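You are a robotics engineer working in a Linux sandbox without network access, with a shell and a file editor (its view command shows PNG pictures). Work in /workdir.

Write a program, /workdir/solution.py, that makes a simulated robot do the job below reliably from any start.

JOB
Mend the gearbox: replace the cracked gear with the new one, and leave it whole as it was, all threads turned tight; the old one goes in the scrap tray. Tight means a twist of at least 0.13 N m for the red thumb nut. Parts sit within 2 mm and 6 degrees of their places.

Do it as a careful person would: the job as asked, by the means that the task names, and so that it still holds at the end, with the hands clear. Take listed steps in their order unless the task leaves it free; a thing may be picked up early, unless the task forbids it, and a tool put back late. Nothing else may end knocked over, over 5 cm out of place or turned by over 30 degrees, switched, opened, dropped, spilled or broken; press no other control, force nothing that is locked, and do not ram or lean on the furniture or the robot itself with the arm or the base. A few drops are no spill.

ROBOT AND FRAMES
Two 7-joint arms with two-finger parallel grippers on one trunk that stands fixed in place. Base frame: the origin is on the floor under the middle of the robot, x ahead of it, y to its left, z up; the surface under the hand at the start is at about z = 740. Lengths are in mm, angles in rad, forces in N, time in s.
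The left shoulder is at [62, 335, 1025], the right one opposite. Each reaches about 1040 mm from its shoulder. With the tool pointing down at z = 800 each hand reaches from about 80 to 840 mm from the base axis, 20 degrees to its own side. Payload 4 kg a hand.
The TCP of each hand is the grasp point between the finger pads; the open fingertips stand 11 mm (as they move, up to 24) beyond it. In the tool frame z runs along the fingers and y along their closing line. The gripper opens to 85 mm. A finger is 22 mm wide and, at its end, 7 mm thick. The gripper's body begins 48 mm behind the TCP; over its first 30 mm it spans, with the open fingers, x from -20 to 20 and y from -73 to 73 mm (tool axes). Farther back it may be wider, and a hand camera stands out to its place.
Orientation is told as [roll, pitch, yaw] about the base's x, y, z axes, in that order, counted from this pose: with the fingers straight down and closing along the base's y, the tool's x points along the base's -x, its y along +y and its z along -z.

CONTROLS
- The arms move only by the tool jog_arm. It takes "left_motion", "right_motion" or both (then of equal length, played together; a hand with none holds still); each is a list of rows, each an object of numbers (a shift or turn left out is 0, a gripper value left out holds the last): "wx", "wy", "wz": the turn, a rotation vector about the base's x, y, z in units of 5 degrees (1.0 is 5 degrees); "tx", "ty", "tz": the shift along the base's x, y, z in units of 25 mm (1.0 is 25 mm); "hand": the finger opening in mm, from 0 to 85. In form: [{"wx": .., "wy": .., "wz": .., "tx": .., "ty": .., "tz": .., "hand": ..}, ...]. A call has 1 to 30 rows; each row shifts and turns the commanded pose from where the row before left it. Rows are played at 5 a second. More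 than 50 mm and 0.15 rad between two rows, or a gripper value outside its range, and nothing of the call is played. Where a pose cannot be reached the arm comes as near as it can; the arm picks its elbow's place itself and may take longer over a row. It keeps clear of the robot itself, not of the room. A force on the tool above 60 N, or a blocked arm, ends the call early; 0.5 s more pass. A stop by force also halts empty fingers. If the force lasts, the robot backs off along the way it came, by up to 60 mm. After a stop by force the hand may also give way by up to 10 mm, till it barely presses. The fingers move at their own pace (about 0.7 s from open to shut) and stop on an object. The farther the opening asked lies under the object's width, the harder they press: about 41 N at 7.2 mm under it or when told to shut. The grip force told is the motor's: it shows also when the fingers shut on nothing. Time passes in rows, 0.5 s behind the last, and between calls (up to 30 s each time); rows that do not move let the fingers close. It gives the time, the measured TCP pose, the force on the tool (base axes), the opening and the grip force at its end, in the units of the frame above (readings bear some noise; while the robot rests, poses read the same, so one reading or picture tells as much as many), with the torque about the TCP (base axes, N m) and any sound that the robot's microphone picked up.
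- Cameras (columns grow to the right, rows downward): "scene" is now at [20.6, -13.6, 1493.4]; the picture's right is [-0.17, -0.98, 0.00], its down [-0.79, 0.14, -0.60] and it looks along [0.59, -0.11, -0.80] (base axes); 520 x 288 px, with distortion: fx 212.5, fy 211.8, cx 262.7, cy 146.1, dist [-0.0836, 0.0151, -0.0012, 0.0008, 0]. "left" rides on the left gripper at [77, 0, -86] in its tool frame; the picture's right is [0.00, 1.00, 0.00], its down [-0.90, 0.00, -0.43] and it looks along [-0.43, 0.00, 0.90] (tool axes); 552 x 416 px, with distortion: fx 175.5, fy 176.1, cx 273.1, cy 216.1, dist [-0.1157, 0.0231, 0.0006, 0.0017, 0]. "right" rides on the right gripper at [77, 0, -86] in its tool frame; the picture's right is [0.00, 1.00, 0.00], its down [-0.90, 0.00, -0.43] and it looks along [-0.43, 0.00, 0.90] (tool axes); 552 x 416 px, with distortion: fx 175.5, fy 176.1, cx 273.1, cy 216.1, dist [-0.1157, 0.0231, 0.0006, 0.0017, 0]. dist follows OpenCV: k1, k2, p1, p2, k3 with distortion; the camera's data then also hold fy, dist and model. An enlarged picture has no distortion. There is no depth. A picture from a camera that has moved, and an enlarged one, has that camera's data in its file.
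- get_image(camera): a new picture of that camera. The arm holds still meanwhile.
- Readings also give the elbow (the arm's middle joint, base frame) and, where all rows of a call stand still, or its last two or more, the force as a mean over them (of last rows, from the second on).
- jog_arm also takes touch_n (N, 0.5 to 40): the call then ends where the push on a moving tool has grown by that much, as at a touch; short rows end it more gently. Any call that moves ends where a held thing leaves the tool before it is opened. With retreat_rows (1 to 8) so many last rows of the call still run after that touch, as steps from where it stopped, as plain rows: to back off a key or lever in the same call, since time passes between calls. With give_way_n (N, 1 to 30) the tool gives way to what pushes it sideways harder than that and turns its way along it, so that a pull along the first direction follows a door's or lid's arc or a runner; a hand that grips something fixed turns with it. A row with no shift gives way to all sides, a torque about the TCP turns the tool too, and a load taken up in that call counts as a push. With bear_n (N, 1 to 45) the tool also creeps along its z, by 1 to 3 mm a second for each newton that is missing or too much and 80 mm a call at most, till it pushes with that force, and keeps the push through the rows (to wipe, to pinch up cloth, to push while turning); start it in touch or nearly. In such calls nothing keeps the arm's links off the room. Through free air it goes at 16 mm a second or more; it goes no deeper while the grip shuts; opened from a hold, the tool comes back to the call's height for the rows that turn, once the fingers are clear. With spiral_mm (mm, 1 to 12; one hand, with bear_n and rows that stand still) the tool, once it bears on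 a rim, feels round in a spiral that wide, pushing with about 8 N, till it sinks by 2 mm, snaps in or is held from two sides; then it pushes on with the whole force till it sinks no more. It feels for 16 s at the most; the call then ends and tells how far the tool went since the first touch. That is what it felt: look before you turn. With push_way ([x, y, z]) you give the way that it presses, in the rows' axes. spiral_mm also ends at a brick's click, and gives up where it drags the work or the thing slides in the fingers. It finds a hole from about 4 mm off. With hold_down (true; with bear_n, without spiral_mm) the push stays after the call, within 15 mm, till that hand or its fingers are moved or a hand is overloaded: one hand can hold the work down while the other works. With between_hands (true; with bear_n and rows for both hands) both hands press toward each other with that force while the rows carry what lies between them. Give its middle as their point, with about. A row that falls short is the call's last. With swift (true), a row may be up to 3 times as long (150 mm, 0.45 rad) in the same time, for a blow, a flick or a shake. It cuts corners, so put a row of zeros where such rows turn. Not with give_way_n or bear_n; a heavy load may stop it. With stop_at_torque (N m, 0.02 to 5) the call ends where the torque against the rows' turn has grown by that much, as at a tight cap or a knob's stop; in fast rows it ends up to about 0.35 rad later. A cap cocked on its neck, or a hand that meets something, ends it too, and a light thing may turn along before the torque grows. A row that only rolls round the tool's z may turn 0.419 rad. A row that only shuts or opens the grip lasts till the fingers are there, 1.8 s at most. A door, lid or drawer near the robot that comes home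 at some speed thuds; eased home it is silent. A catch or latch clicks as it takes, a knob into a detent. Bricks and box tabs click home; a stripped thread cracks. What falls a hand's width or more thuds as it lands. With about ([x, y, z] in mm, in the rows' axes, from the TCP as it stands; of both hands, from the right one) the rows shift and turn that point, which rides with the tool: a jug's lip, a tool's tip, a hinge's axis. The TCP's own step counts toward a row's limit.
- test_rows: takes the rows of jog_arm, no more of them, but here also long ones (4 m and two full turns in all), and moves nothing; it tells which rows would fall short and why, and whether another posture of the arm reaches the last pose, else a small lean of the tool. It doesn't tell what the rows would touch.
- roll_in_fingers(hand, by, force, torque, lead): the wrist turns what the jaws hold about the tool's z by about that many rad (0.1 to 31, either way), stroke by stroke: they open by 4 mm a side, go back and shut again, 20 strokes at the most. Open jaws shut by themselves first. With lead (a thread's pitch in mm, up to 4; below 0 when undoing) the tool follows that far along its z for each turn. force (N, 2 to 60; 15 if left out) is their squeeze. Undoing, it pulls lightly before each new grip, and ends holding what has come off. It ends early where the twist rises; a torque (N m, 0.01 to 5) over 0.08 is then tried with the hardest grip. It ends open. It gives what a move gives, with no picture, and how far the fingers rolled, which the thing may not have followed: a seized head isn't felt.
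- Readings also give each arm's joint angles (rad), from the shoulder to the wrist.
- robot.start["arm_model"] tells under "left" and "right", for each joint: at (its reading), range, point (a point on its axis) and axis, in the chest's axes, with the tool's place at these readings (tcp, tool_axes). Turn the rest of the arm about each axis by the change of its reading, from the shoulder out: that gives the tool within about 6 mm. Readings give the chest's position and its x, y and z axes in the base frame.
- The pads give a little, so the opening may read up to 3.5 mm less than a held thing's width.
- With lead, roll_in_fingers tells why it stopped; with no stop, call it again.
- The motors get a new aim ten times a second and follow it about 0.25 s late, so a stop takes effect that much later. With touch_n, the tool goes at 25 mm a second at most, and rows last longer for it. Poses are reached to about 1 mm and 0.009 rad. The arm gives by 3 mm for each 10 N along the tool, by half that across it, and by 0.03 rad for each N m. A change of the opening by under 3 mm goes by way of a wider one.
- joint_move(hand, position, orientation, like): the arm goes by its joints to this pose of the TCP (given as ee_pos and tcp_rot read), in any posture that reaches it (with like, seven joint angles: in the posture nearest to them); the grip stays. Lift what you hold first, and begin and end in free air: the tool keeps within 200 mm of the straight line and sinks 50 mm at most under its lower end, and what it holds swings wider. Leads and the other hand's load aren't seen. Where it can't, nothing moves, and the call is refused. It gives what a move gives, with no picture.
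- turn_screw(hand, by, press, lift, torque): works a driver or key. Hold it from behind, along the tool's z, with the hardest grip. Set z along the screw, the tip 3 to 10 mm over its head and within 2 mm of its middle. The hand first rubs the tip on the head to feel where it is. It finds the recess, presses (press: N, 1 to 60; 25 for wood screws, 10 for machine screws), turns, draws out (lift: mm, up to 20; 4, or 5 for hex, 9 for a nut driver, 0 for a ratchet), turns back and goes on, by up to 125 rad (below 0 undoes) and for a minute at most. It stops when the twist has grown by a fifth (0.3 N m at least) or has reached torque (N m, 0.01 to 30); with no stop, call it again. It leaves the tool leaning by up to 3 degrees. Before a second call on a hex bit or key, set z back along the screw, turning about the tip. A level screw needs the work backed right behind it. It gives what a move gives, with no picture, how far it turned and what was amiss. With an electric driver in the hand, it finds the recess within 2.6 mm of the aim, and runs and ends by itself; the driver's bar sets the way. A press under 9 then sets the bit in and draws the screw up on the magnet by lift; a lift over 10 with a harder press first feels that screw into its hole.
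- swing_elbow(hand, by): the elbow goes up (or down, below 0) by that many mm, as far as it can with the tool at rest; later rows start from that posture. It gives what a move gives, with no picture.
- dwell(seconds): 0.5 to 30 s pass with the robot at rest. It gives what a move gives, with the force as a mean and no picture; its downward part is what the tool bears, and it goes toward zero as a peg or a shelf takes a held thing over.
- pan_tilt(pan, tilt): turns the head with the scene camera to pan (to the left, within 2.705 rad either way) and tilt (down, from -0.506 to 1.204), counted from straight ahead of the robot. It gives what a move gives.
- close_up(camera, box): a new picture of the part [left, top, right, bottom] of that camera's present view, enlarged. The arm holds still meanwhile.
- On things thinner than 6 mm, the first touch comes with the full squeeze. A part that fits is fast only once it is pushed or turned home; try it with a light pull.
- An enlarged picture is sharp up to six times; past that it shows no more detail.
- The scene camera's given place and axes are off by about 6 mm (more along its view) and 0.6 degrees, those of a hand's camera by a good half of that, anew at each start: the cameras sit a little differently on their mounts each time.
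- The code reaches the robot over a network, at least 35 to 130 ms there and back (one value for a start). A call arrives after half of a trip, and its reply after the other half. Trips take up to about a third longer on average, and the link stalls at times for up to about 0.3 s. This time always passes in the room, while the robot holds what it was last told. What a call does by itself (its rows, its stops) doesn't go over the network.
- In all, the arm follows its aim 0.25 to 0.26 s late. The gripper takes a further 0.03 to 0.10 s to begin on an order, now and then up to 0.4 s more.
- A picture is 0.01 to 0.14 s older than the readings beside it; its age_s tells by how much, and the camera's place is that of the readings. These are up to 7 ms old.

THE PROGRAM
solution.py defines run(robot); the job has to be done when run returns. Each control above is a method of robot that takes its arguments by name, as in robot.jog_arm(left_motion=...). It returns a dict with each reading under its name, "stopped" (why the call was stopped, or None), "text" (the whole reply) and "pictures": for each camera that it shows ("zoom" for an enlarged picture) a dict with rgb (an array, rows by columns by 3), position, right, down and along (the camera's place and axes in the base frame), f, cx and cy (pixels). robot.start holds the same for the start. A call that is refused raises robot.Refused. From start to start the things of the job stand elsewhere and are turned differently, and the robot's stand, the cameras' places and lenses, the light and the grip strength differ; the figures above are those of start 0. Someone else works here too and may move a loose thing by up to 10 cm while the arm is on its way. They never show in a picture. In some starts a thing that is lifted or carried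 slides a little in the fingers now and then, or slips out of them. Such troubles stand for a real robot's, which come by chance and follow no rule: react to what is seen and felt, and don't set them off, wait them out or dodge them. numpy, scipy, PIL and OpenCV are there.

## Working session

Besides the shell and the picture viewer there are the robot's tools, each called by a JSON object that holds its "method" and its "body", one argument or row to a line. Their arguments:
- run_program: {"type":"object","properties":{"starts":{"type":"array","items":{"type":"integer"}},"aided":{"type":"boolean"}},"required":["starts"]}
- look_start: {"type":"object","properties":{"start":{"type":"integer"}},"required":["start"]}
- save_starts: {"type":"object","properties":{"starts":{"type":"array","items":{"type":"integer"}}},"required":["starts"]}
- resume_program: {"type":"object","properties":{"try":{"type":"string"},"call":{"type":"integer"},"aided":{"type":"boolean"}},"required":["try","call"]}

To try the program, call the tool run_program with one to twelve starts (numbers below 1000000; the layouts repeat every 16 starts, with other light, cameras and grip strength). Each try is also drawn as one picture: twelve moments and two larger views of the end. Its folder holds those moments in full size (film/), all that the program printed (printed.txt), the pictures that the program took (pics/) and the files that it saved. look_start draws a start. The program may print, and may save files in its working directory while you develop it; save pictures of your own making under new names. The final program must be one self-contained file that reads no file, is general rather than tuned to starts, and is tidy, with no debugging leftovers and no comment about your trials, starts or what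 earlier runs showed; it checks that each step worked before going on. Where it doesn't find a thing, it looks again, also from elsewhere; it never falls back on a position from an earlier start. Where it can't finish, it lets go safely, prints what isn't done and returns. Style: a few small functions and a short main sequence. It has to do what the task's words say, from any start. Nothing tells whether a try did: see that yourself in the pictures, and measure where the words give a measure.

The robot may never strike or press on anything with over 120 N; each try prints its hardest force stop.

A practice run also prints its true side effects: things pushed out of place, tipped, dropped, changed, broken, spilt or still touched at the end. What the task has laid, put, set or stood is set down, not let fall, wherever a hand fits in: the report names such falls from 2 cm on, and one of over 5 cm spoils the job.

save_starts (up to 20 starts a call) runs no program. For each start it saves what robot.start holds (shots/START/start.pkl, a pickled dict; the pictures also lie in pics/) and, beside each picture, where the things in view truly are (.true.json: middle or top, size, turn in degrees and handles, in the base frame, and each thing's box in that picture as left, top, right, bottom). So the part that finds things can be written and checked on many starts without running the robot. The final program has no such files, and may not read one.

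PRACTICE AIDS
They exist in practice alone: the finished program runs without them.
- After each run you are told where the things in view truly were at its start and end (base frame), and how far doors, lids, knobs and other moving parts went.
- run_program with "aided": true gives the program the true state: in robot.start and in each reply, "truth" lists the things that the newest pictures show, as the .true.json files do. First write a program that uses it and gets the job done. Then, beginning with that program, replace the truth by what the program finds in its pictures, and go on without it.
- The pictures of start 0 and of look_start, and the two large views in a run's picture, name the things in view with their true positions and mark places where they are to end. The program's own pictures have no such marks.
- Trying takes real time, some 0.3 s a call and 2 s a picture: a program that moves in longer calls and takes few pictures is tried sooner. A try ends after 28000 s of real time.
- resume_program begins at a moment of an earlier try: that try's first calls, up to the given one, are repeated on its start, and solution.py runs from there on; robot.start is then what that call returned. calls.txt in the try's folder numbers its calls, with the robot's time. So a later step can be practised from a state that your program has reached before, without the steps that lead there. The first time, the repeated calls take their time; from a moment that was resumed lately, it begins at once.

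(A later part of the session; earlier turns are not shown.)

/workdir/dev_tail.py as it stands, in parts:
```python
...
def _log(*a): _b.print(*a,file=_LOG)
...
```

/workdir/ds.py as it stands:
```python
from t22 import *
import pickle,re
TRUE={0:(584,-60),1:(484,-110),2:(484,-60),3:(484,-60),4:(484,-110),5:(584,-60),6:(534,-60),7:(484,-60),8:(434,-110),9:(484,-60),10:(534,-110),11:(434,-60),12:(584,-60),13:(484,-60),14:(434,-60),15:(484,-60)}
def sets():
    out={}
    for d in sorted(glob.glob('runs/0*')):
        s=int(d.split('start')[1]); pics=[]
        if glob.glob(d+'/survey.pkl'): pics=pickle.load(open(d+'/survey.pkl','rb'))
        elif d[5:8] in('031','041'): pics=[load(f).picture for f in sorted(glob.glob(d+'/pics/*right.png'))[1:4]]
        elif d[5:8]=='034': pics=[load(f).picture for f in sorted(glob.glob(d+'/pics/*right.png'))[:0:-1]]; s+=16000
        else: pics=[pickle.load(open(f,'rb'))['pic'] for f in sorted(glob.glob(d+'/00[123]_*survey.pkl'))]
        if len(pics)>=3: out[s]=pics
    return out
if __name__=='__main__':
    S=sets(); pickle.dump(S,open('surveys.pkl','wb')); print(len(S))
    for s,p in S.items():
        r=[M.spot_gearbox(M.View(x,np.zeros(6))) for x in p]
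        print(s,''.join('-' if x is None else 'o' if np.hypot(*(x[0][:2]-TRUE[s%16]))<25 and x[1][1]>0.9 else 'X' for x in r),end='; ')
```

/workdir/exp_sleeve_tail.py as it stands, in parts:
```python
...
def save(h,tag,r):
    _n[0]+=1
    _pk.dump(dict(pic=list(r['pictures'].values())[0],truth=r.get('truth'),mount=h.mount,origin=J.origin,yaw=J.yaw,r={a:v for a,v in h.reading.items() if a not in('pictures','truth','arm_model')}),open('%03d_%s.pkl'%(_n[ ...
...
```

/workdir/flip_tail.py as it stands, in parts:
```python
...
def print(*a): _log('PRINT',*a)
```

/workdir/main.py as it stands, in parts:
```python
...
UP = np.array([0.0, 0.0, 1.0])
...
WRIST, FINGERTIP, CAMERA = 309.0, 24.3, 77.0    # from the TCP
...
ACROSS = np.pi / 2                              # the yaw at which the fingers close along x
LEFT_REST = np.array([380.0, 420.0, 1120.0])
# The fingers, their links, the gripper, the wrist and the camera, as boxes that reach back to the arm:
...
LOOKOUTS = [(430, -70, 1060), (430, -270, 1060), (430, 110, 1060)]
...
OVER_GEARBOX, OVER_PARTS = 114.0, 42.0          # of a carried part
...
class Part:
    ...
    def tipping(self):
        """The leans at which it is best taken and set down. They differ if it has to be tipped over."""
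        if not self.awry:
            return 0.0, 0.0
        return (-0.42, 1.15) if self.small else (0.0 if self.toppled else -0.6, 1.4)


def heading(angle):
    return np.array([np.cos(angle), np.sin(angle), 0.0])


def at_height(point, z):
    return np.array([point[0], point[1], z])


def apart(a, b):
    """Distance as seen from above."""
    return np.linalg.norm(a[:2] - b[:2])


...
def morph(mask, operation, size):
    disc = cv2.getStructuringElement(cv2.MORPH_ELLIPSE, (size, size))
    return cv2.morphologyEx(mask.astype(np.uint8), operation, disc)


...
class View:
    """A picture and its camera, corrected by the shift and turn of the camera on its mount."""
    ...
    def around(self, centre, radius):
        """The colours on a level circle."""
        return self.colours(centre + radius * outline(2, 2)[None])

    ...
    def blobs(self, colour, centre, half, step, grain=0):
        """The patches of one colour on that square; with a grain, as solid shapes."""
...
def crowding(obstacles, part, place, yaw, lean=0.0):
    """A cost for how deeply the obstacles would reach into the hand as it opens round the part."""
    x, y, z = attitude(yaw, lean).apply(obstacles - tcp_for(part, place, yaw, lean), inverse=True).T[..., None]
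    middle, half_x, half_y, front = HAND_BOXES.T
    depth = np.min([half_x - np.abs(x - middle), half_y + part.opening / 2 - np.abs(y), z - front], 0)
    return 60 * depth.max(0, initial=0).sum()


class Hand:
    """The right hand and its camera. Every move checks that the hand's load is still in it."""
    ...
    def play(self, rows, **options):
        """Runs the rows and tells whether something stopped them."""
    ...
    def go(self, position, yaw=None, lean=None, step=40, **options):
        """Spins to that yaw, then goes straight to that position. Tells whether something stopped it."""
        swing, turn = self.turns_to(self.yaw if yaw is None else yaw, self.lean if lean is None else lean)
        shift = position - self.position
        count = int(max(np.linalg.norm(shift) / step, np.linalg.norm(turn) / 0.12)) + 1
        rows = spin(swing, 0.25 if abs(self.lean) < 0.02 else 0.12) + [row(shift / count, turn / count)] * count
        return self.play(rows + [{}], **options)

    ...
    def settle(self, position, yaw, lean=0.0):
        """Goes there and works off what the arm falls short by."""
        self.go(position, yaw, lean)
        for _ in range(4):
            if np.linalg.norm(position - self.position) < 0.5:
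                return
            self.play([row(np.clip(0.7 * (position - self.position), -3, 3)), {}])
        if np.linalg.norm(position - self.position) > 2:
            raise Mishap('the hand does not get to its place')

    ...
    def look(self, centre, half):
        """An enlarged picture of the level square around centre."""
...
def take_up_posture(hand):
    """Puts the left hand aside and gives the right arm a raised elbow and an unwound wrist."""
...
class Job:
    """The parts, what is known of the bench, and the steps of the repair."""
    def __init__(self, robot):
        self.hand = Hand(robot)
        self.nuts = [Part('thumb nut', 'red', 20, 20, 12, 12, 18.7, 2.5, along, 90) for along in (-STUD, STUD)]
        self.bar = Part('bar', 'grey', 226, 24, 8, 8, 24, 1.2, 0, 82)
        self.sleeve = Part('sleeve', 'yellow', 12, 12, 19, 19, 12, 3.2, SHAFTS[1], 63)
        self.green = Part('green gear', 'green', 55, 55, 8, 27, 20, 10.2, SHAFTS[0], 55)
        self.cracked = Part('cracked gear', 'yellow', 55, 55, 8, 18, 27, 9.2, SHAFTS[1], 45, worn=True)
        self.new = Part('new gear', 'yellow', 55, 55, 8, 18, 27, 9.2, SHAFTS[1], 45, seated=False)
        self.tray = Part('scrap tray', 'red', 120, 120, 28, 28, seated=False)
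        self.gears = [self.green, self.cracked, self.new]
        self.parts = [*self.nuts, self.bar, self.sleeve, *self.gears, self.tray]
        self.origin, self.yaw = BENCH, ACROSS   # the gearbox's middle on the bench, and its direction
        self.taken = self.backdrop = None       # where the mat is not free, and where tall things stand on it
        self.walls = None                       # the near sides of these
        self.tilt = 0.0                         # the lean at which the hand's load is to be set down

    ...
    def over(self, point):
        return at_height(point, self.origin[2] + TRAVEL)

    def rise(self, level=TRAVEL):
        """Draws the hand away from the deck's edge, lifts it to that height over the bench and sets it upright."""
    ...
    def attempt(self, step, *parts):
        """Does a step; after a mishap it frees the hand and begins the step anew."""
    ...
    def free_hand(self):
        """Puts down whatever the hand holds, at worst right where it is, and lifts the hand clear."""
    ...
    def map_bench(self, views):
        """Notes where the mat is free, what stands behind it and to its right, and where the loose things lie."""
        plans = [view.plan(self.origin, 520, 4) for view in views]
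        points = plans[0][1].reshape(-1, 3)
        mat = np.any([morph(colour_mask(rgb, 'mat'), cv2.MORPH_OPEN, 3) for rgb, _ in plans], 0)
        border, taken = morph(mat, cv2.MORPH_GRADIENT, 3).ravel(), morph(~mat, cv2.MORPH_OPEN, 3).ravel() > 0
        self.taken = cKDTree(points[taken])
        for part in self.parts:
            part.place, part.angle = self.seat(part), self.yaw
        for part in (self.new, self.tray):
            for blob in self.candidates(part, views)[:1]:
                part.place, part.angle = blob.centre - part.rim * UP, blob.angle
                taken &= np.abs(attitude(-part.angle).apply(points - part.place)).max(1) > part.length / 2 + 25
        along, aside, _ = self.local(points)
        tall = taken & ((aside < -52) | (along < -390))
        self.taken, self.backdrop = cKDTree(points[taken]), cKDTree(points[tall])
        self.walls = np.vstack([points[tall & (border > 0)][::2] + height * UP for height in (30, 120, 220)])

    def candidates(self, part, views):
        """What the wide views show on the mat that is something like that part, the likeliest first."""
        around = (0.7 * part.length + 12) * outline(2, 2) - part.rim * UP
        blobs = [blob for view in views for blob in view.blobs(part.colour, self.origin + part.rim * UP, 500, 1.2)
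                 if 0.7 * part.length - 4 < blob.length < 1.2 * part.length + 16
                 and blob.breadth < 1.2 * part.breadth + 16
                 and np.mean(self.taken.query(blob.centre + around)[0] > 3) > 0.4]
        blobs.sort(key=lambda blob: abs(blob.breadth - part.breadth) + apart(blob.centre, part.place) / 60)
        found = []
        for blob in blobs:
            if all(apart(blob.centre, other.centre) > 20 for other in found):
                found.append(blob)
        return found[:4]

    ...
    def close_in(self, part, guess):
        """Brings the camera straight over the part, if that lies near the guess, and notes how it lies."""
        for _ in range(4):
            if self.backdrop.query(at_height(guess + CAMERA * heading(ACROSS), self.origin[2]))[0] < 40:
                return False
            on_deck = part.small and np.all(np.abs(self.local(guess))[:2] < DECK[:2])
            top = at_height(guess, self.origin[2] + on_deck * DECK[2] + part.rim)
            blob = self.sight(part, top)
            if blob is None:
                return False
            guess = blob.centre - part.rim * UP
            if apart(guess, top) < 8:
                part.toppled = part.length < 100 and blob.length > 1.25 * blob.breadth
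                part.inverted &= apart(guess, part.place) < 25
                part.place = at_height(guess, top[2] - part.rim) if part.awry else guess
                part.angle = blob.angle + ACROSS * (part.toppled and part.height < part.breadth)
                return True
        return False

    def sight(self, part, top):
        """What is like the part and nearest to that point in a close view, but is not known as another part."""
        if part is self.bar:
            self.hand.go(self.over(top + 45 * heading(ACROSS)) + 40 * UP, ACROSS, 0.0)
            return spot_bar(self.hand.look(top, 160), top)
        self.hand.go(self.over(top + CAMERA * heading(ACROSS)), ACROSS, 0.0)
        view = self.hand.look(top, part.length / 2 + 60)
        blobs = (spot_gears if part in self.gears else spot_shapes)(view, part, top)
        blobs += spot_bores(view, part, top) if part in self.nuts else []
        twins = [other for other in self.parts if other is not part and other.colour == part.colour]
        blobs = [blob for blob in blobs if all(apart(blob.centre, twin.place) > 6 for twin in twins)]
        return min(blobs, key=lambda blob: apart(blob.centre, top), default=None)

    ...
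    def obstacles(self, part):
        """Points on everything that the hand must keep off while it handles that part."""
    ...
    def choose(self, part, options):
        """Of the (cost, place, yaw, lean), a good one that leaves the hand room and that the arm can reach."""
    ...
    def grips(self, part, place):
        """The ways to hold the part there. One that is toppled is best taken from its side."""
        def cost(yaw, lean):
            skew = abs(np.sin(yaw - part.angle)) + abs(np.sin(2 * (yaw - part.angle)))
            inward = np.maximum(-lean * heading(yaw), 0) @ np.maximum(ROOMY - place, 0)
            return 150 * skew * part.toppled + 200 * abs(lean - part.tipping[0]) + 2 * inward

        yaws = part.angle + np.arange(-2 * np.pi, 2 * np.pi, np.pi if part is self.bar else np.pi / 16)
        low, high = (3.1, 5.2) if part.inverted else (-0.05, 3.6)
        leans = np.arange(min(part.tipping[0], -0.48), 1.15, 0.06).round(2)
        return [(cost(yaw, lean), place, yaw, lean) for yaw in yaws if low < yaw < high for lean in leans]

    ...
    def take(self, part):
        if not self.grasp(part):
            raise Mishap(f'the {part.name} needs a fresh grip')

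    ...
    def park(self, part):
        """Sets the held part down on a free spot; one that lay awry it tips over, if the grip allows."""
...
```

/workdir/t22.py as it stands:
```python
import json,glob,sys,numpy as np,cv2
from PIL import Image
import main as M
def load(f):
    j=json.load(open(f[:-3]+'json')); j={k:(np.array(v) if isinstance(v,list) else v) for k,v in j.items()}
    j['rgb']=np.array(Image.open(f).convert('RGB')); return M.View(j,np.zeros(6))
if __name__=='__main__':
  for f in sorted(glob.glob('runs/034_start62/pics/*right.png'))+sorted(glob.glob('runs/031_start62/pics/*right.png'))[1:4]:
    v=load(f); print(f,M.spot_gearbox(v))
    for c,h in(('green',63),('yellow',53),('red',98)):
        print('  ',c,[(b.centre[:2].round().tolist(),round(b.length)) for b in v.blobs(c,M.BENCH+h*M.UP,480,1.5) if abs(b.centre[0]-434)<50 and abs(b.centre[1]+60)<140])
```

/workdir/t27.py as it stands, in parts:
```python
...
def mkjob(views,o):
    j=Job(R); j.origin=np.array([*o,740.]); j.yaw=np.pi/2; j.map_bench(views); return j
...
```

View /workdir/maps.png

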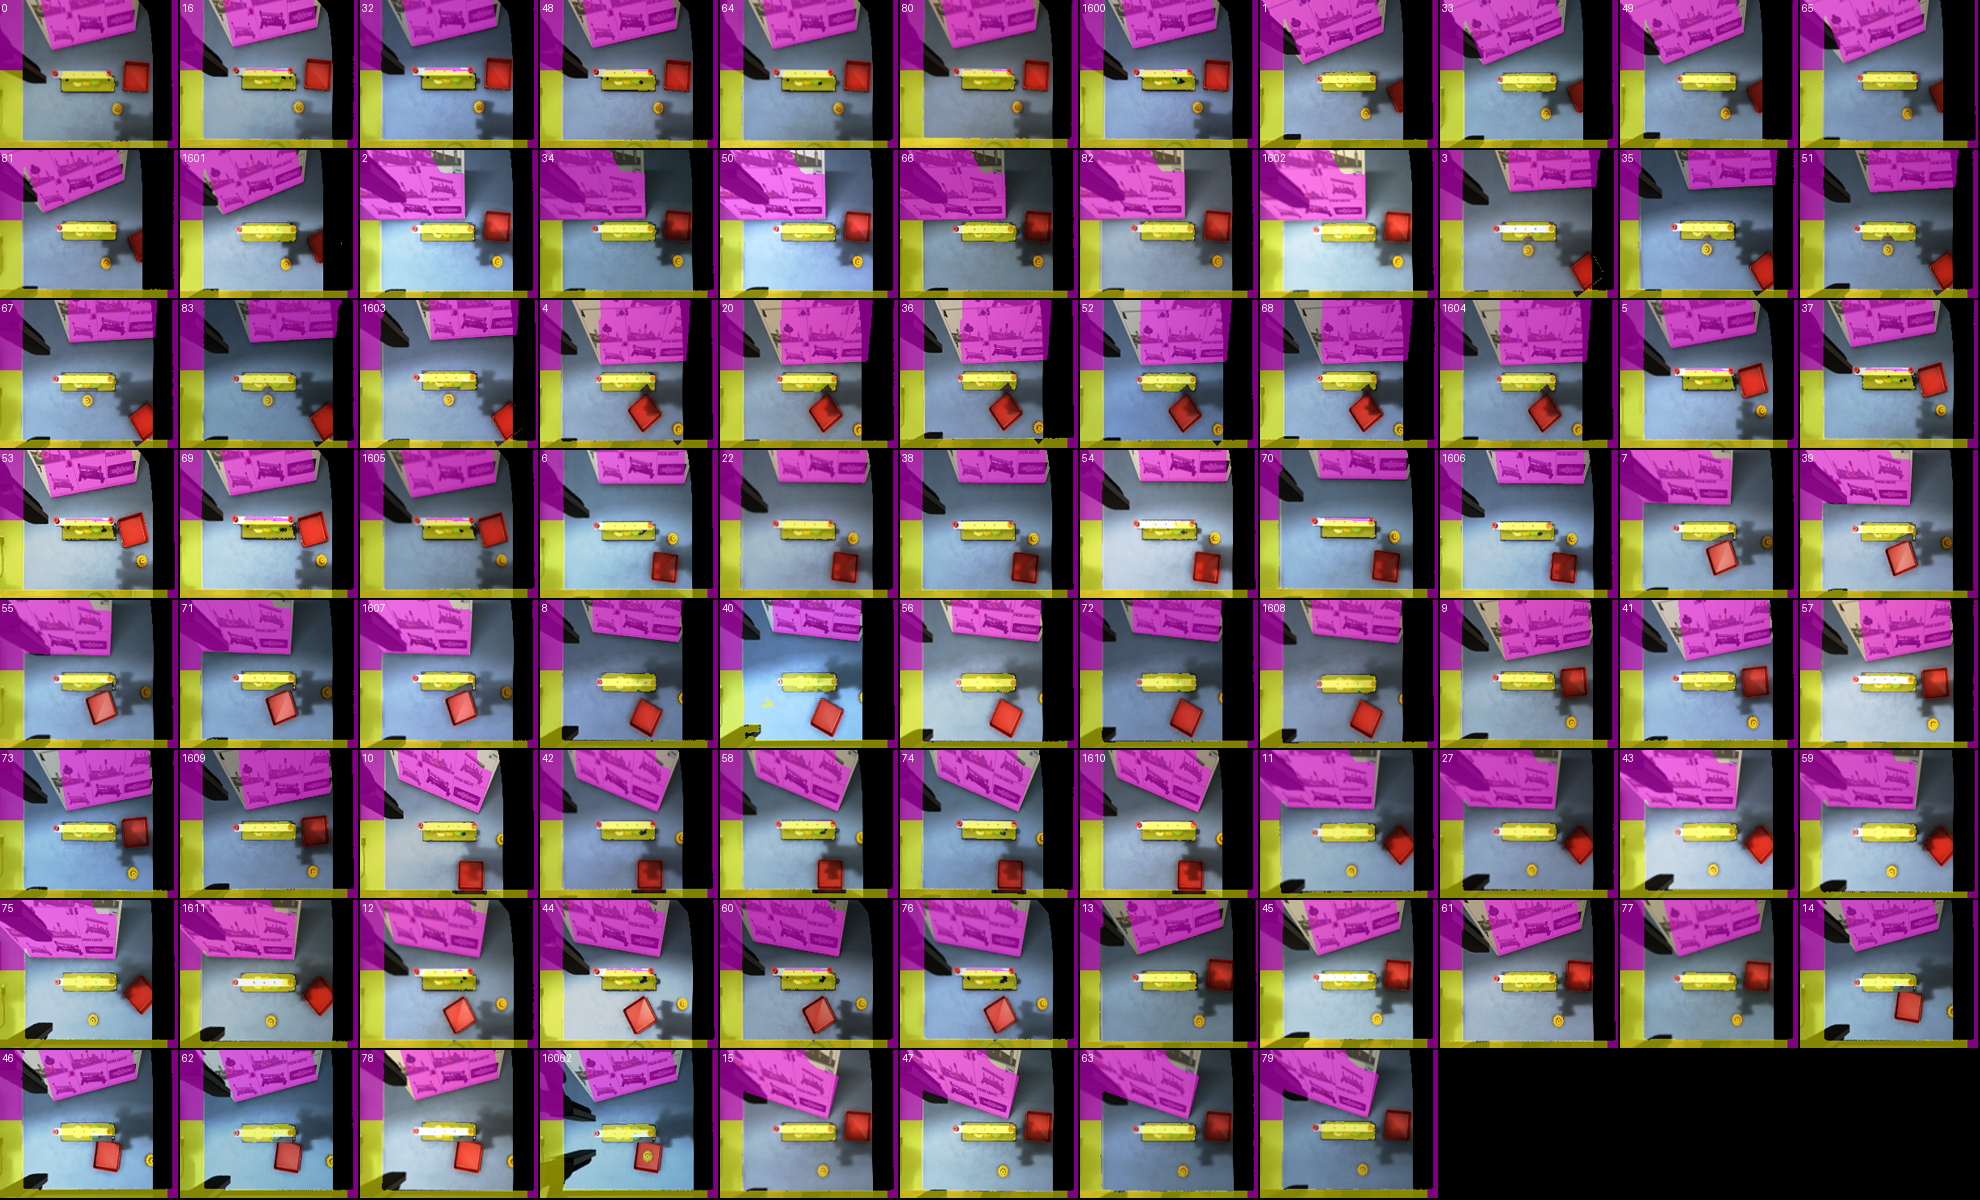

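View /workdir/m75.png

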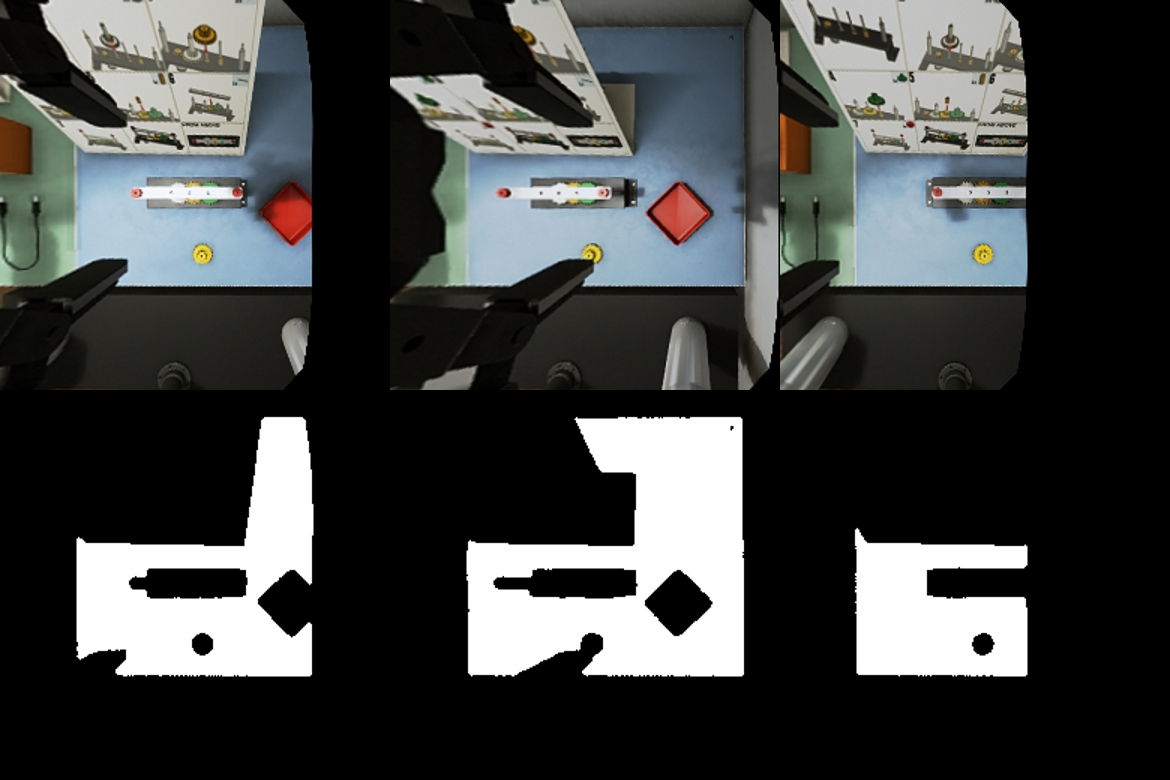

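```bash
cd /workdir && cat flip_tail.py; cat build.sh; cat pr.py; cat g.sh; cat > t29.py <<'EOF'
from t27 import *
from ds import TRUE
S=pickle.load(open('surveys.pkl','rb'))
Hand.can_go=lambda *a:True
for s in (75,82,68,79,80):
    j=mkjob([View(x,np.zeros(6)) for x in S[s][:3]],TRUE[s%16])
    print(s,'gap axis->backdrop',[round(j.backdrop.query(j.origin+[0,y,0])[0]) for y in(-100,-40,40,100)])
    for p in (*j.nuts,j.bar,j.sleeve,j.green): p.place=np.array([300.,100,740])
    for part,x,inv,top,ang in((j.cracked,73,0,0,0),(j.cracked,73,1,0,0),(j.green,73,0,0,0),(j.sleeve,60,0,0,0),(j.sleeve,60,0,1,0),(j.sleeve,60,0,1,1.57),(j.nuts[0],80,0,0,0)):
        old=part.place; part.place=j.origin+[x,-42,0]; part.inverted=bool(inv); part.toppled=bool(top); part.angle=ang
        pose=j.choose(part,j.grips(part,part.place)); print('  ',part.name,inv,top,ang,np.round(pose[1:],2),'crowd',round(crowding(j.obstacles(part),part,*pose)/60,1),'walls',round(crowding(j.walls,part,*pose)/60,1))
        part.place=np.array([300.,100,740])
EOF
python3 t29.py
```

```text
_span=Part.span.fget
Part.span=property(lambda p: p.width if getattr(p,'hub',0) and not p.toppled else _span(p))
_cg=Hand.can_go; _N=[0]
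def _cg2(s,*a):
    r=_cg(s,*a); _N[0]+=not r
    if not r: _log('  # unreachable',np.round(a[0][2]).tolist(),np.round(a[1:],2).tolist())
    if _N[0]>400: raise RuntimeError('too many tests')
    return r
_cg2.__name__='can_go'; Hand.can_go=_cg2
def _flip(robot):
    job=Job(robot); hand=job.hand; take_up_posture(hand); job.attempt(job.find_gearbox)
    def again(part):
        job.take(part); job.park(part)
    def tip(part):
        job.locate(part)
        if part.toppled: return
        part.inverted=True; part.hub=1
        try:
            job.grasp(part); t=job.tilt
            try: job.park(part)
            except Mishap as m:
                print(m); hand.grip(part.opening+10); job.rise()
        finally: part.hub=0
        if t<1: raise Mishap('not tipped yet')
    try:
        job.attempt(tip,job.new); print('TIPPED'); job.attempt(again,job.new); print('RIGHTED')
        if int(job.new.place[0]*100)%3==0:
            nut=job.nuts[0]
            job.attempt(job.take_off,nut); job.attempt(tip,nut); print('TIPPED nut'); job.attempt(job.put_on,nut); print('RIGHTED nut')
        else:
            for part in (*job.nuts,job.bar,job.sleeve,job.green): job.attempt(job.take_off,part)
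            for part in (job.green,job.green):
                job.attempt(tip,part); print('TIPPED',part.name); job.attempt(again,part); print('RIGHTED')
    except Mishap as m: print('Stopped',m)
    job.hand.go(np.array(LOOKOUTS[0]), ACROSS, 0.0)
_main=_flip
def print(*a): _log('PRINT',*a)
cat main.py dev_tail.py > solution.py
import sys,glob,re,itertools
for f in sorted(glob.glob('runs/%s_*/log.txt'%sys.argv[1]),key=lambda s:int(re.search(r'start(\d+)',s)[1])):
    L=[];lean=0;mn=0;flip=0
    for l in open(f):
        if l.startswith('PRINT'):
            s=l[6:].strip()
            for a,b in (('the fingers missed the','miss'),('needs a fresh grip','fresh'),('the arm finds no way with the','noway'),('slipped out of the fingers','slip'),('something is in the way of the','inway'),('the way to the','blocked'),(' is blocked',''),('is not in sight','unseen'),('the ',''),('thumb ',''),(' gear','')): s=s.replace(a,b)
            L.append(s)
        elif l.startswith('INJECT'): L.append('INJ')
        lean+='leant' in l
        m=re.search(r'j6 (\S+) el \[[^,]*, ([^,]*)',l)
        if m and 'posture' not in l: mn=min(mn,int(m[2])); flip+=float(m[1])<0
    print(f[5:-8],'leant',lean,'elbow',mn,'flip',flip,':','; '.join(k+(' x%d'%n if n>1 else '') for k,g in itertools.groupby(L) for n in [len(list(g))]))
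g(){ n=$(grep -n "$2" runs/$1/log.txt | sed -n "${5:-1}p" | cut -d: -f1); sed -n "$((n-$3)),$((n+$4))p" runs/$1/log.txt | grep -v "settle\|TEST\|PIC" | sed -e 's/np.float64//g' -e 's/ j7 [^ ]*//' -e 's/, / /g' -e "s/the commanded pose.*//" -e "s/lies on the row.*//" -e 's/ Mz [^ ]*//' -e 's/_flip>//' -e 's/_att>//' -e 's/free_hand>//' -e 's/stopped in row . (right hand): //' | cut -c1-185; }
75 gap axis->backdrop [104, 105, 108, 108]
   cracked gear 0 0 0 [ 0.   -0.12] crowd 2.9 walls 0.7
   cracked gear 1 0 0 [ 3.14 -0.  ] crowd 13.0 walls 13.0
   green gear 0 0 0 [ 0.   -0.12] crowd 2.0 walls 0.8
   sleeve 0 0 0 [0. 0.] crowd 0.5 walls 0.0
   sleeve 0 1 0 [ 0.  -0.3] crowd 1.7 walls 0.0
   sleeve 0 1 1.57 [-0.  -0.3] crowd 1.8 walls 0.0
   thumb nut 0 0 0 [ 0.   -0.48] crowd 11.1 walls 0.0
82 gap axis->backdrop [70, 64, 64, 64]
   cracked gear 0 0 0 [ 3.14 -0.36] crowd 0.3 walls 0.3
   cracked gear 1 0 0 [ 3.14 -0.36] crowd 0.0 walls 0.0
   green gear 0 0 0 [ 3.14 -0.3 ] crowd 0.9 walls 0.9
   sleeve 0 0 0 [ 0.   -0.36] crowd 5.0 walls 5.0
   sleeve 0 1 0 [ 0.   -0.36] crowd 5.2 walls 3.5
   sleeve 0 1 1.57 [-0.   -0.36] crowd 5.2 walls 3.6
   thumb nut 0 0 0 [ 3.14 -0.3 ] crowd 0.0 walls 0.0
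68 gap axis->backdrop [92, 88, 84, 84]
   cracked gear 0 0 0 [ 0.2  -0.42] crowd 3.7 walls 0.0
   cracked gear 1 0 0 [ 3.14 -0.6 ] crowd 11.0 walls 11.0
   green gear 0 0 0 [ 0.   -0.48] crowd 3.5 walls 0.0
   sleeve 0 0 0 [ 0.  -0.3] crowd 0.0 walls 0.0
   sleeve 0 1 0 [ 0.  -0.3] crowd 1.7 walls 0.0
   sleeve 0 1 1.57 [-0.  -0.3] crowd 1.8 walls 0.0
   thumb nut 0 0 0 [0.   1.14] crowd 2.3 walls 2.3
79 gap axis->backdrop [69, 76, 99, 116]
   cracked gear 0 0 0 [ 0.   -0.48] crowd 11.9 walls 7.5
   cracked gear 1 0 0 [3.14 0.48] crowd 29.2 walls 18.1
   green gear 0 0 0 [ 0.   -0.48] crowd 9.1 walls 5.6
   sleeve 0 0 0 [ 0.   -0.36] crowd 2.6 walls 0.0
   sleeve 0 1 0 [ 0.  -0.3] crowd 4.0 walls 3.6
   sleeve 0 1 1.57 [-0.  -0.3] crowd 4.0 walls 3.6
   thumb nut 0 0 0 [0.39 0.96] crowd 10.6 walls 10.6
80 gap axis->backdrop [53, 52, 56, 56]
   cracked gear 0 0 0 [ 0.   -0.48] crowd 7.5 walls 7.4
   cracked gear 1 0 0 [ 3.14 -0.06] crowd 22.6 walls 22.6
   green gear 0 0 0 [ 0.   -0.48] crowd 6.2 walls 6.0
   sleeve 0 0 0 [0.2  1.14] crowd 6.1 walls 6.1
   sleeve 0 1 0 [0.   1.14] crowd 10.9 walls 10.9
   sleeve 0 1 1.57 [0.2  1.14] crowd 9.7 walls 9.7
   thumb nut 0 0 0 [ 2.16 -0.42] crowd 8.8 walls 8.8
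```

```bash
cd /workdir && python3 - <<'EOF'
s=open('main.py').read()
def rep(a,b):
    global s
    assert s.count(a)==1,a
    s=s.replace(a,b)
rep('''        tall = taken & ((aside < -52) | (along < -390))
''','''        tall = taken & ((aside < -52) | (along < -390))
        tall = morph(tall.reshape(mat.shape), cv2.MORPH_OPEN, 9).ravel() > 0
''')
rep("[0] > 3) > 0.4]","[0] > 3) > 0.3]")
rep('''        for _ in range(4):
            if self.backdrop.query(at_height(guess + CAMERA * heading(ACROSS), self.origin[2]))[0] < 40:
                return False
''','''        def room(point):
            return self.backdrop.query(at_height(point, self.origin[2]))[0]

        for _ in range(4):
            yaws = [yaw for yaw in (ACROSS, ASLANT) if room(guess + CAMERA * heading(yaw)) > 40]
            if not yaws or room(guess) < 3:
                return False
''')
rep("blob = self.sight(part, top)","blob = self.sight(part, top, yaws[0])")
rep("def sight(self, part, top):","def sight(self, part, top, yaw):")
rep("self.hand.go(self.over(top + 45 * heading(ACROSS)) + 40 * UP, ACROSS, 0.0)","self.hand.go(self.over(top + 45 * heading(yaw)) + 40 * UP, yaw, 0.0)")
rep("self.hand.go(self.over(top + CAMERA * heading(ACROSS)), ACROSS, 0.0)","self.hand.go(self.over(top + CAMERA * heading(yaw)), yaw, 0.0)")
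rep('''LEFT_REST =''','''ASLANT = 2.6                                    # a yaw at which the camera stands out ahead of the hand
LEFT_REST =''')
rep('''        """The ways to hold the part there. One that is toppled is best taken from its side."""''',
    '''        """The ways to hold the part there: if toppled, best from its side; if inverted, best from beyond it."""''')
rep('''            return 150 * skew * part.toppled + 200 * abs(lean - part.tipping[0]) + 2 * inward
''','''            awkward = skew * part.toppled + 2 * (part.inverted and yaw < 3.1)
            return 150 * awkward + 200 * abs(lean - part.tipping[0]) + 2 * inward
''')
rep('''        low, high = (3.1, 5.2) if part.inverted else (-0.05, 3.6)
''','''        most = 5.2 if part.inverted else 3.6
''')
rep("if low < yaw < high for","if -0.05 < yaw < most for")
open('main.py','w').write(s)
EOF
python3 t29.py | grep -v sleeve
cat > behind_tail.py <<'EOF'

# ---- drop parts behind the deck (development only)
import random as _rd
def _behind(robot):
    job=Job(robot); hand=job.hand; take_up_posture(hand); job.attempt(job.find_gearbox)
    _rd.seed(str(job.origin.round(3)))
    def again(part):
        job.take(part); job.park(part)
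    def drop(part):
        job.take(part); job.rise()
        goal=job.origin+[_rd.uniform(42,72),_rd.uniform(-90,40),OVER_GEARBOX+part.reach+FINGERTIP]
        hand.go(goal,ACROSS,0.0); _log('INJECT',part.name,goal)
        try: hand.play([{'hand':hand.reading['right_grip_width']+5},{},{},{'hand':0.0}])
        except Mishap: job.free_hand()
    def test(part):
        job.attempt(drop,part)
        try: job.attempt(again,part); print('RECOVERED',part.name)
        except Mishap as m: print('LOST',part.name); return False
        return True
    try:
        test(job.new) and test(job.new) and test(job.new)
        job.attempt(job.take_off,job.nuts[0]); test(job.nuts[0]) and test(job.nuts[0])
    except Mishap as m: print('Stopped',m)
    job.hand.go(np.array(LOOKOUTS[0]), ACROSS, 0.0)
_main=_behind
def print(*a): _log('PRINT',*a)
EOF
sh build.sh
```

```text
75 gap axis->backdrop [104, 105, 108, 108]
   cracked gear 0 0 0 [ 0.   -0.12] crowd 2.9 walls 0.7
   cracked gear 1 0 0 [ 0.   -0.42] crowd 8.0 walls 0.0
   green gear 0 0 0 [ 0.   -0.12] crowd 2.0 walls 0.8
   thumb nut 0 0 0 [ 0.   -0.48] crowd 11.1 walls 0.0
82 gap axis->backdrop [72, 64, 64, 64]
   cracked gear 0 0 0 [0.79 0.9 ] crowd 9.8 walls 9.8
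   cracked gear 1 0 0 [ 0.   -0.42] crowd 20.8 walls 20.3
   green gear 0 0 0 [0.79 0.84] crowd 7.3 walls 7.3
   thumb nut 0 0 0 [0.79 0.78] crowd 1.3 walls 1.3
68 gap axis->backdrop [92, 88, 84, 84]
   cracked gear 0 0 0 [ 0.2  -0.42] crowd 3.7 walls 0.0
   cracked gear 1 0 0 [ 3.14 -0.6 ] crowd 11.0 walls 11.0
   green gear 0 0 0 [ 0.   -0.48] crowd 3.5 walls 0.0
   thumb nut 0 0 0 [0.   1.14] crowd 2.3 walls 2.3
79 gap axis->backdrop [71, 76, 99, 116]
   cracked gear 0 0 0 [ 0.   -0.48] crowd 9.5 walls 5.1
   cracked gear 1 0 0 [ 0.   -0.42] crowd 13.8 walls 9.7
   green gear 0 0 0 [ 0.   -0.48] crowd 9.1 walls 5.6
   thumb nut 0 0 0 [ 0.   -0.48] crowd 19.3 walls 13.0
80 gap axis->backdrop [197, 186, 171, 158]
   cracked gear 0 0 0 [1.18 0.  ] crowd 0.0 walls 0.0
   cracked gear 1 0 0 [ 3.73 -0.  ] crowd 0.0 walls 0.0
   green gear 0 0 0 [1.18 0.  ] crowd 0.0 walls 0.0
   thumb nut 0 0 0 [1.57 0.  ] crowd 0.0 walls 0.0
```

{"method": "run_program", "body": {
  "starts": [75]
}}

```text
start 75: the program ran to its end; ended at 983 s after 438 calls; force stops 0; side effects: none; picture: runs/042_start75/film.png
truly, at the start (base frame, mm): white gear middle [434.0, -26.0, 799.0], turned -90.0 degrees; new gear middle [273.0, -76.0, 749.0], turned -135.0 degrees; green gear middle [434.0, -102.0, 808.0], turned -90.0 degrees; bridge bar middle [434.0, -60.0, 826.0], turned -90.0 degrees; red thumb nut middle [434.0, 42.0, 836.0], turned -90.0 degrees; red thumb nut middle [434.0, -162.0, 836.0], turned -90.0 degrees; cracked gear middle [434.0, -64.0, 794.0], turned -90.0 degrees; scrap tray top [383.0, -305.0, 744.0], turned 44.0 degrees; motor pinion middle [434.0, 12.0, 781.0], turned to 0.0 degrees (shut 0.0, open 360.0); gearbox leaflet middle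 [634.0, 22.0, 873.0], turned -91.0 degrees; scrap tray middle [383.0, -305.0, 754.0], turned 44.0 degrees; black plug middle [400.0, 367.0, 745.0], turned -90.0 degrees
truly, at the end (base frame, mm): white gear middle [434.0, -26.0, 799.0], turned -86.0 degrees; new gear middle [434.0, -64.0, 794.0], turned -132.0 degrees; green gear middle [434.0, -103.0, 808.0], turned -101.0 degrees; bridge bar middle [434.0, -60.0, 826.0], turned -90.0 degrees; red thumb nut middle [434.0, 42.0, 836.0], turned -59.0 degrees; red thumb nut middle [434.0, -162.0, 836.0], turned -63.0 degrees; cracked gear middle [384.0, -306.0, 753.0], turned -91.0 degrees; scrap tray top [383.0, -305.0, 744.0], turned 44.0 degrees; motor pinion middle [434.0, 12.0, 781.0], turned to -3.2 degrees (shut 0.0, open 360.0); gearbox leaflet middle [634.0, 22.0, 873.0], turned -91.0 degrees; black plug middle [400.0, 457.0, 745.0], turned -90.0 degrees; motor stand middle [549.0, 447.0, 806.0], turned -90.0 degrees; black plug middle [400.0, 367.0, 745.0], turned -90.0 degrees; black lead middle [291.0, 412.0, 743.0]; blue plug middle [400.0, 527.0, 745.0], turned -90.0 degrees; scrap tray middle [383.0, -305.0, 754.0], turned 44.0 degrees
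truly, parts that move: motor pinion turns from 0 (shut) to 360 (open) degrees: 0 at the start, -3.2 to 0 on the way, -3.2 at the end
The gearbox is mended and the cracked gear lies in the scrap tray.
```

```bash
cd /workdir && python3 - <<'EOF'
s=open('main.py').read()
def rep(a,b):
    global s
    assert s.count(a)==1,a
    s=s.replace(a,b)
rep('''        self.walls = np.vstack([points[tall & (border > 0)][::2] + height * UP for height in (30, 120, 220)])
''','''        sides = [points[tall & (border > 0)][::2] + height * UP for height in (30, 120, 220)]
        self.walls = np.vstack([*sides, points[tall][::37] + 220 * UP])
''')
rep("# the near sides of these","# the near sides and the tops of these")
open('main.py','w').write(s)
EOF
python3 t29.py | grep -v "sleeve\|green"
cat > mkres.py <<'EOF'
from t27 import *
import base64,zlib
d=pickle.load(open(sorted(glob.glob('runs/042_start75/*.pkl'))[-1],'rb'))
V=[View(load(f).picture,d['mount']) for f in sorted(glob.glob('runs/041_start75/pics/*right.png'))[1:4]]
j=Job(R); j.origin,j.yaw=d['origin'],d['yaw']; j.map_bench(V)
st=dict(mount=d['mount'],origin=j.origin,yaw=j.yaw,taken=j.taken.data.round().astype(np.int16),backdrop=j.backdrop.data.round().astype(np.int16),walls=j.walls.round().astype(np.int16),places=[(p.place,p.angle) for p in j.parts])
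b=base64.b64encode(zlib.compress(pickle.dumps(st),9)).decode()
open('res_tail.py','w').write('''
import base64,zlib
def _res(robot):
    st=_pk.loads(zlib.decompress(base64.b64decode(%r)))
    job=Job(robot); job.hand.mount=st['mount']; job.origin,job.yaw=st['origin'],st['yaw']
    robot.start=dict(robot.start,pictures=robot.get_image(camera='right')['pictures'])
    job.taken,job.backdrop,job.walls=cKDTree(st['taken']),cKDTree(st['backdrop']),st['walls'].astype(float)
    for p,(a,b) in zip(job.parts,st['places']): p.place,p.angle,p.seated=a,b,False
    for p,xy in zip((*job.nuts,job.bar,job.sleeve,job.green),((260,59),(335,151),(343,-44),(290,60),(274,121))): p.place=np.array([*xy,job.origin[2]])
    job.attempt(job.scrap,job.cracked); print('SCRAPPED')
    job.hand.go(np.array(LOOKOUTS[0]), ACROSS, 0.0)
_main=_res
'''%b); print(len(b))
EOF
python3 mkres.py; cat main.py dev_tail.py res_tail.py > solution.py
```

```text
75 gap axis->backdrop [104, 105, 108, 108]
   cracked gear 0 0 0 [ 0.   -0.12] crowd 2.9 walls 0.7
   cracked gear 1 0 0 [ 0.   -0.42] crowd 8.0 walls 0.0
   thumb nut 0 0 0 [ 0.   -0.48] crowd 11.1 walls 0.0
82 gap axis->backdrop [72, 64, 64, 64]
   cracked gear 0 0 0 [ 0.   -0.42] crowd 14.4 walls 10.8
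   cracked gear 1 0 0 [ 0.   -0.42] crowd 20.8 walls 20.3
   thumb nut 0 0 0 [ 0.   -0.48] crowd 18.2 walls 15.0
68 gap axis->backdrop [92, 88, 84, 84]
   cracked gear 0 0 0 [ 0.2  -0.42] crowd 3.7 walls 0.0
   cracked gear 1 0 0 [ 0.   -0.42] crowd 8.0 walls 0.0
   thumb nut 0 0 0 [ 0.   -0.48] crowd 11.1 walls 0.0
79 gap axis->backdrop [71, 76, 99, 116]
   cracked gear 0 0 0 [ 0.   -0.48] crowd 9.5 walls 5.1
   cracked gear 1 0 0 [ 0.   -0.42] crowd 13.8 walls 9.7
   thumb nut 0 0 0 [ 0.   -0.48] crowd 19.3 walls 13.0
80 gap axis->backdrop [197, 186, 171, 158]
   cracked gear 0 0 0 [1.18 0.  ] crowd 0.0 walls 0.0
   cracked gear 1 0 0 [ 3.73 -0.  ] crowd 0.0 walls 0.0
   thumb nut 0 0 0 [1.57 0.  ] crowd 0.0 walls 0.0
207616
```

{"method": "resume_program", "body": {
  "try": "041_start75",
  "call": 268
}}

```text
start 75: the program crashed; ended at 981 s after 375 calls; force stops 0; side effects: drive cracked was dropped, not set down; picture: runs/043_start75/film.png
truly, at the start (base frame, mm): white gear middle [434.0, -26.0, 799.0], turned -90.0 degrees; new gear middle [273.0, -76.0, 749.0], turned -135.0 degrees; green gear middle [434.0, -102.0, 808.0], turned -90.0 degrees; bridge bar middle [434.0, -60.0, 826.0], turned -90.0 degrees; red thumb nut middle [434.0, 42.0, 836.0], turned -90.0 degrees; red thumb nut middle [434.0, -162.0, 836.0], turned -90.0 degrees; cracked gear middle [434.0, -64.0, 794.0], turned -90.0 degrees; scrap tray top [383.0, -305.0, 744.0], turned 44.0 degrees; motor pinion middle [434.0, 12.0, 781.0], turned to 0.0 degrees (shut 0.0, open 360.0); gearbox leaflet middle [634.0, 22.0, 873.0], turned -91.0 degrees; scrap tray middle [383.0, -305.0, 754.0], turned 44.0 degrees; black plug middle [400.0, 367.0, 745.0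], turned -90.0 degrees
truly, at the end (base frame, mm): white gear middle [434.0, -26.0, 799.0], turned -90.0 degrees; new gear middle [273.0, -76.0, 749.0], turned -135.0 degrees; green gear middle [274.0, 121.0, 753.0], turned -90.0 degrees; brass sleeve middle [295.0, 59.0, 749.0], turned -90.0 degrees; bridge bar middle [343.0, -44.0, 744.0], turned -90.0 degrees; red thumb nut middle [335.0, 151.0, 746.0], turned -78.0 degrees; red thumb nut middle [260.0, 59.0, 746.0], turned -76.0 degrees; cracked gear middle [507.0, -102.0, 749.0], turned -69.0 degrees; scrap tray top [383.0, -305.0, 744.0], turned 44.0 degrees; motor pinion middle [434.0, 12.0, 781.0], turned to 0.0 degrees (shut 0.0, open 360.0); gearbox leaflet middle [634.0, 22.0, 873.0], turned -91.0 degrees; scrap tray middle [383.0, -305.0, 754.0], turned 44.0 degrees; black plug middle [400.0, 457.0, 745.0], turned -90.0 degrees; motor stand middle [549.0, 447.0, 806.0], turned -90.0 degrees; black plug middle [400.0, 367.0, 745.0], turned -90.0 degrees; black lead middle [291.0, 412.0, 743.0]
truly, parts that move: motor pinion turns from 0 (shut) to 360 (open) degrees: 0 at the start, 0 to 0 on the way, 0 at the end
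the cracked gear is not in sight
the fingers missed the cracked gear
the cracked gear is not in sight
the fingers missed the cracked gear
the cracked gear is not in sight
the fingers missed the cracked gear
the cracked gear is not in sight
the fingers missed the cracked gear
the cracked gear is not in sight
the fingers missed the cracked gear
the cracked gear is not in sight
the fingers missed the cracked gear
Traceback (most recent call last):
  File "solution.py", line 993, in _run
    try: _main(_Spy(robot))
         ~~~~~^^^^^^^^^^^^^
  File "solution.py", line 1006, in _res
    job.attempt(job.scrap,job.cracked); print('SCRAPPED')
    ~~~~~~~~~~~^^^^^^^^^^^^^^^^^^^^^^^
  File "solution.py", line 544, in attempt
    return step(*parts)
  File "solution.py", line 910, in scrap
    self.take(gear)
    ~~~~~~~~~^^^^^^
  File "solution.py", line 803, in take
    if not self.grasp(part):
           ~~~~~~~~~~^^^^^^
  File "solution.py", line 796, in grasp
    raise Mishap(f'the fingers missed the {part.name}')
<run_path>.Mishap: the fingers missed the cracked gear
```

```bash
cd /workdir && cp main.py solution.py; grep -n "close_in (\|PIC\|PRINT" runs/043_start75/log.txt | head -24 | cut -c1-170; python3 - <<'EOF'
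from t27 import *
W=Image.new('RGB',(1104,417)); n=0
for f in sorted(glob.glob('runs/043_start75/0[01]*sight.pkl')):
    d=pickle.load(open(f,'rb')); v=View(d['pic'],d['mount'])
    if apart(v.origin,np.array([507,-102]))<30:
        top=at_height(v.origin,748); print(f,v.blobs('yellow',top,90,0.6,grain=9))
        c=np.array([507,-102,748.]); print([round(float(np.median(v.around(c,r).max(2)))) for r in range(14,27)])
        W.paste(Image.fromarray(d['pic']['rgb']),(552*n,0)); n+=1
W.save('c75.png')
EOF
```

```text
1:1 PIC 001__res.pkl None
3:3 PIC 002__res-scrap_cracked-locate-g-close_in-sight-look.pkl [162, 0, 380, 230]
4:  # close_in ('scrap tray', True, [383.4, -304.9, 739.9], np.float64(0.762), False)
6:5 PIC 003__res-scrap_cracked-take-grasp-locate-g-close_in-sight-look.pkl [197, 36, 347, 198]
7:  # close_in ('cracked gear', False, [434.4, -64.0, 784.9], np.float64(1.57), False)
9:7 PIC 004__res-scrap_cracked-take-grasp-locate-guesses-survey.pkl None
11:9 PIC 005__res-scrap_cracked-take-grasp-locate-guesses-survey.pkl None
13:11 PIC 006__res-scrap_cracked-take-grasp-locate-guesses-survey.pkl None
15:13 PIC 007__res-scrap_cracked-take-grasp-locate-g-close_in-sight-look.pkl [200, 42, 349, 200]
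16:  # close_in ('cracked gear', False, [434.4, -64.0, 784.9], np.float64(1.57), False)
18:15 PIC 008__res-scrap_cracked-take-grasp-locate-g-close_in-sight-look.pkl [197, 45, 344, 202]
19:  # close_in ('cracked gear', False, [434.4, -64.0, 784.9], np.float64(1.57), False)
20:  # close_in ('cracked gear', False, [434.4, -64.0, 784.9], np.float64(1.57), False)
22:17 PIC 009__res-scrap_cracked-take-grasp-locate-g-close_in-sight-look.pkl [196, 37, 348, 200]
23:  # close_in ('cracked gear', False, [434.4, -64.0, 784.9], np.float64(1.57), False)
25:19 PIC 010__res-scrap_cracked-take-grasp-locate-g-close_in-sight-look.pkl [195, 38, 345, 199]
26:  # close_in ('cracked gear', False, [434.4, -64.0, 784.9], np.float64(1.57), False)
28:21 PIC 011__res-scrap_cracked-take-grasp-locate-g-close_in-sight-look.pkl [199, 41, 347, 200]
29:  # close_in ('cracked gear', False, [434.4, -64.0, 784.9], np.float64(1.57), False)
31:23 PIC 012__res-scrap_cracked-take-grasp-locate-g-close_in-sight-look.pkl [198, 44, 347, 203]
32:  # close_in ('cracked gear', False, [434.4, -64.0, 784.9], np.float64(1.57), False)
34:25 PIC 013__res-scrap_cracked-take-grasp-locate-g-close_in-sight-look.pkl [196, 43, 345, 202]
35:  # close_in ('cracked gear', False, [434.4, -64.0, 784.9], np.float64(1.57), False)
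37:27 PIC 014__res-scrap_cracked-take-grasp-locate-g-close_in-sight-look.pkl [197, 37, 348, 198]
```

View /workdir/c75.png

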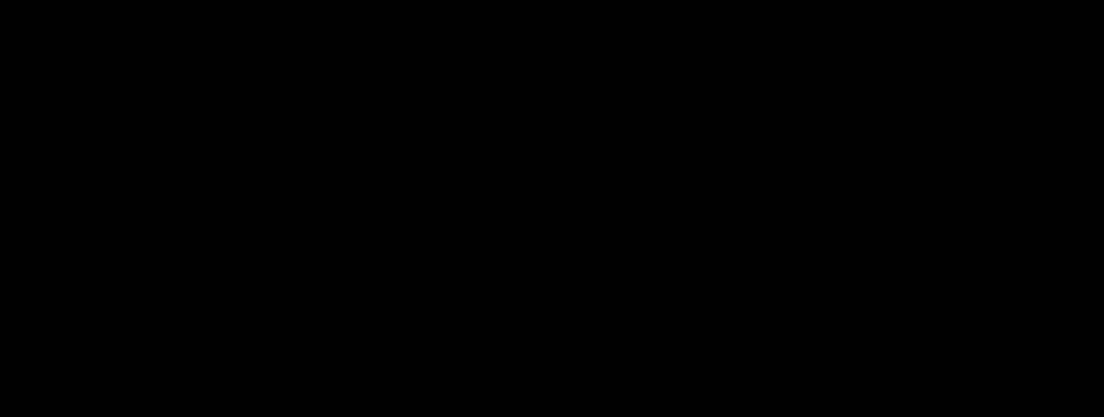

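```bash
cd /workdir && python3 - <<'EOF'
from t27 import *
W=Image.new('RGB',(1104,417)); n=0
for f in sorted(glob.glob('runs/043_start75/*sight-look.pkl')):
    d=pickle.load(open(f,'rb')); v=View(d['pic'],d['mount'])
    if apart(v.origin,np.array([507,-102]))<30:
        top=at_height(v.origin,748); print(f[17:20],v.origin.round(),[(b.centre.round(1),round(b.length,1),round(b.breadth,1),round(v.origin[2]+(748-v.origin[2])*55/b.length,1)) for b in v.blobs('yellow',top,90,0.6,grain=9) if b.length>40])
        if n<2: W.paste(Image.fromarray(d['pic']['rgb']),(552*n,0))
        n+=1
W.save('c75.png')
EOF
```

```text
007 [508. -99. 980.] [(array([ 508.1, -102.2,  748. ]), 56.0, 55.8, np.float64(752.2))]
021 [506. -99. 976.] [(array([ 508.2, -102.3,  748. ]), 56.3, 56.1, np.float64(753.4))]
032 [ 508. -108.  977.] [(array([ 508.1, -101.7,  748. ]), 55.8, 55.2, np.float64(751.3))]
045 [509. -97. 980.] [(array([ 508. , -102.2,  748. ]), 56.4, 55.2, np.float64(753.8))]
053 [497. -99. 976.] [(array([ 508.3, -102.1,  748. ]), 56.4, 55.2, np.float64(753.7))]
057 [ 504. -104.  976.] [(array([ 507.9, -102.1,  748. ]), 55.8, 55.5, np.float64(751.2))]
071 [502. -99. 979.] [(array([ 508.2, -101.9,  748. ]), 56.1, 55.8, np.float64(752.6))]
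082 [ 506. -101.  977.] [(array([ 507.8, -102.1,  748. ]), 56.3, 56.3, np.float64(753.5))]
086 [496. -98. 977.] [(array([ 508.3, -102. ,  748. ]), 56.9, 55.8, np.float64(755.6))]
097 [ 511. -102.  979.] [(array([ 507.7, -102.2,  748. ]), 56.4, 55.8, np.float64(753.7))]
105 [ 500. -102.  980.] [(array([ 508.3, -101.9,  748. ]), 56.4, 55.8, np.float64(753.8))]
109 [ 509. -103.  975.] [(array([ 507.8, -102.1,  748. ]), 56.5, 56.2, np.float64(753.9))]
122 [ 508. -103.  983.] [(array([ 507.9, -101.7,  748. ]), 56.2, 55.8, np.float64(753.0))]
133 [ 505. -100.  979.] [(array([ 508. , -102.1,  748. ]), 56.5, 56.0, np.float64(754.1))]
146 [ 506. -101.  980.] [(array([ 507.9, -102. ,  748. ]), 56.1, 55.7, np.float64(752.4))]
```

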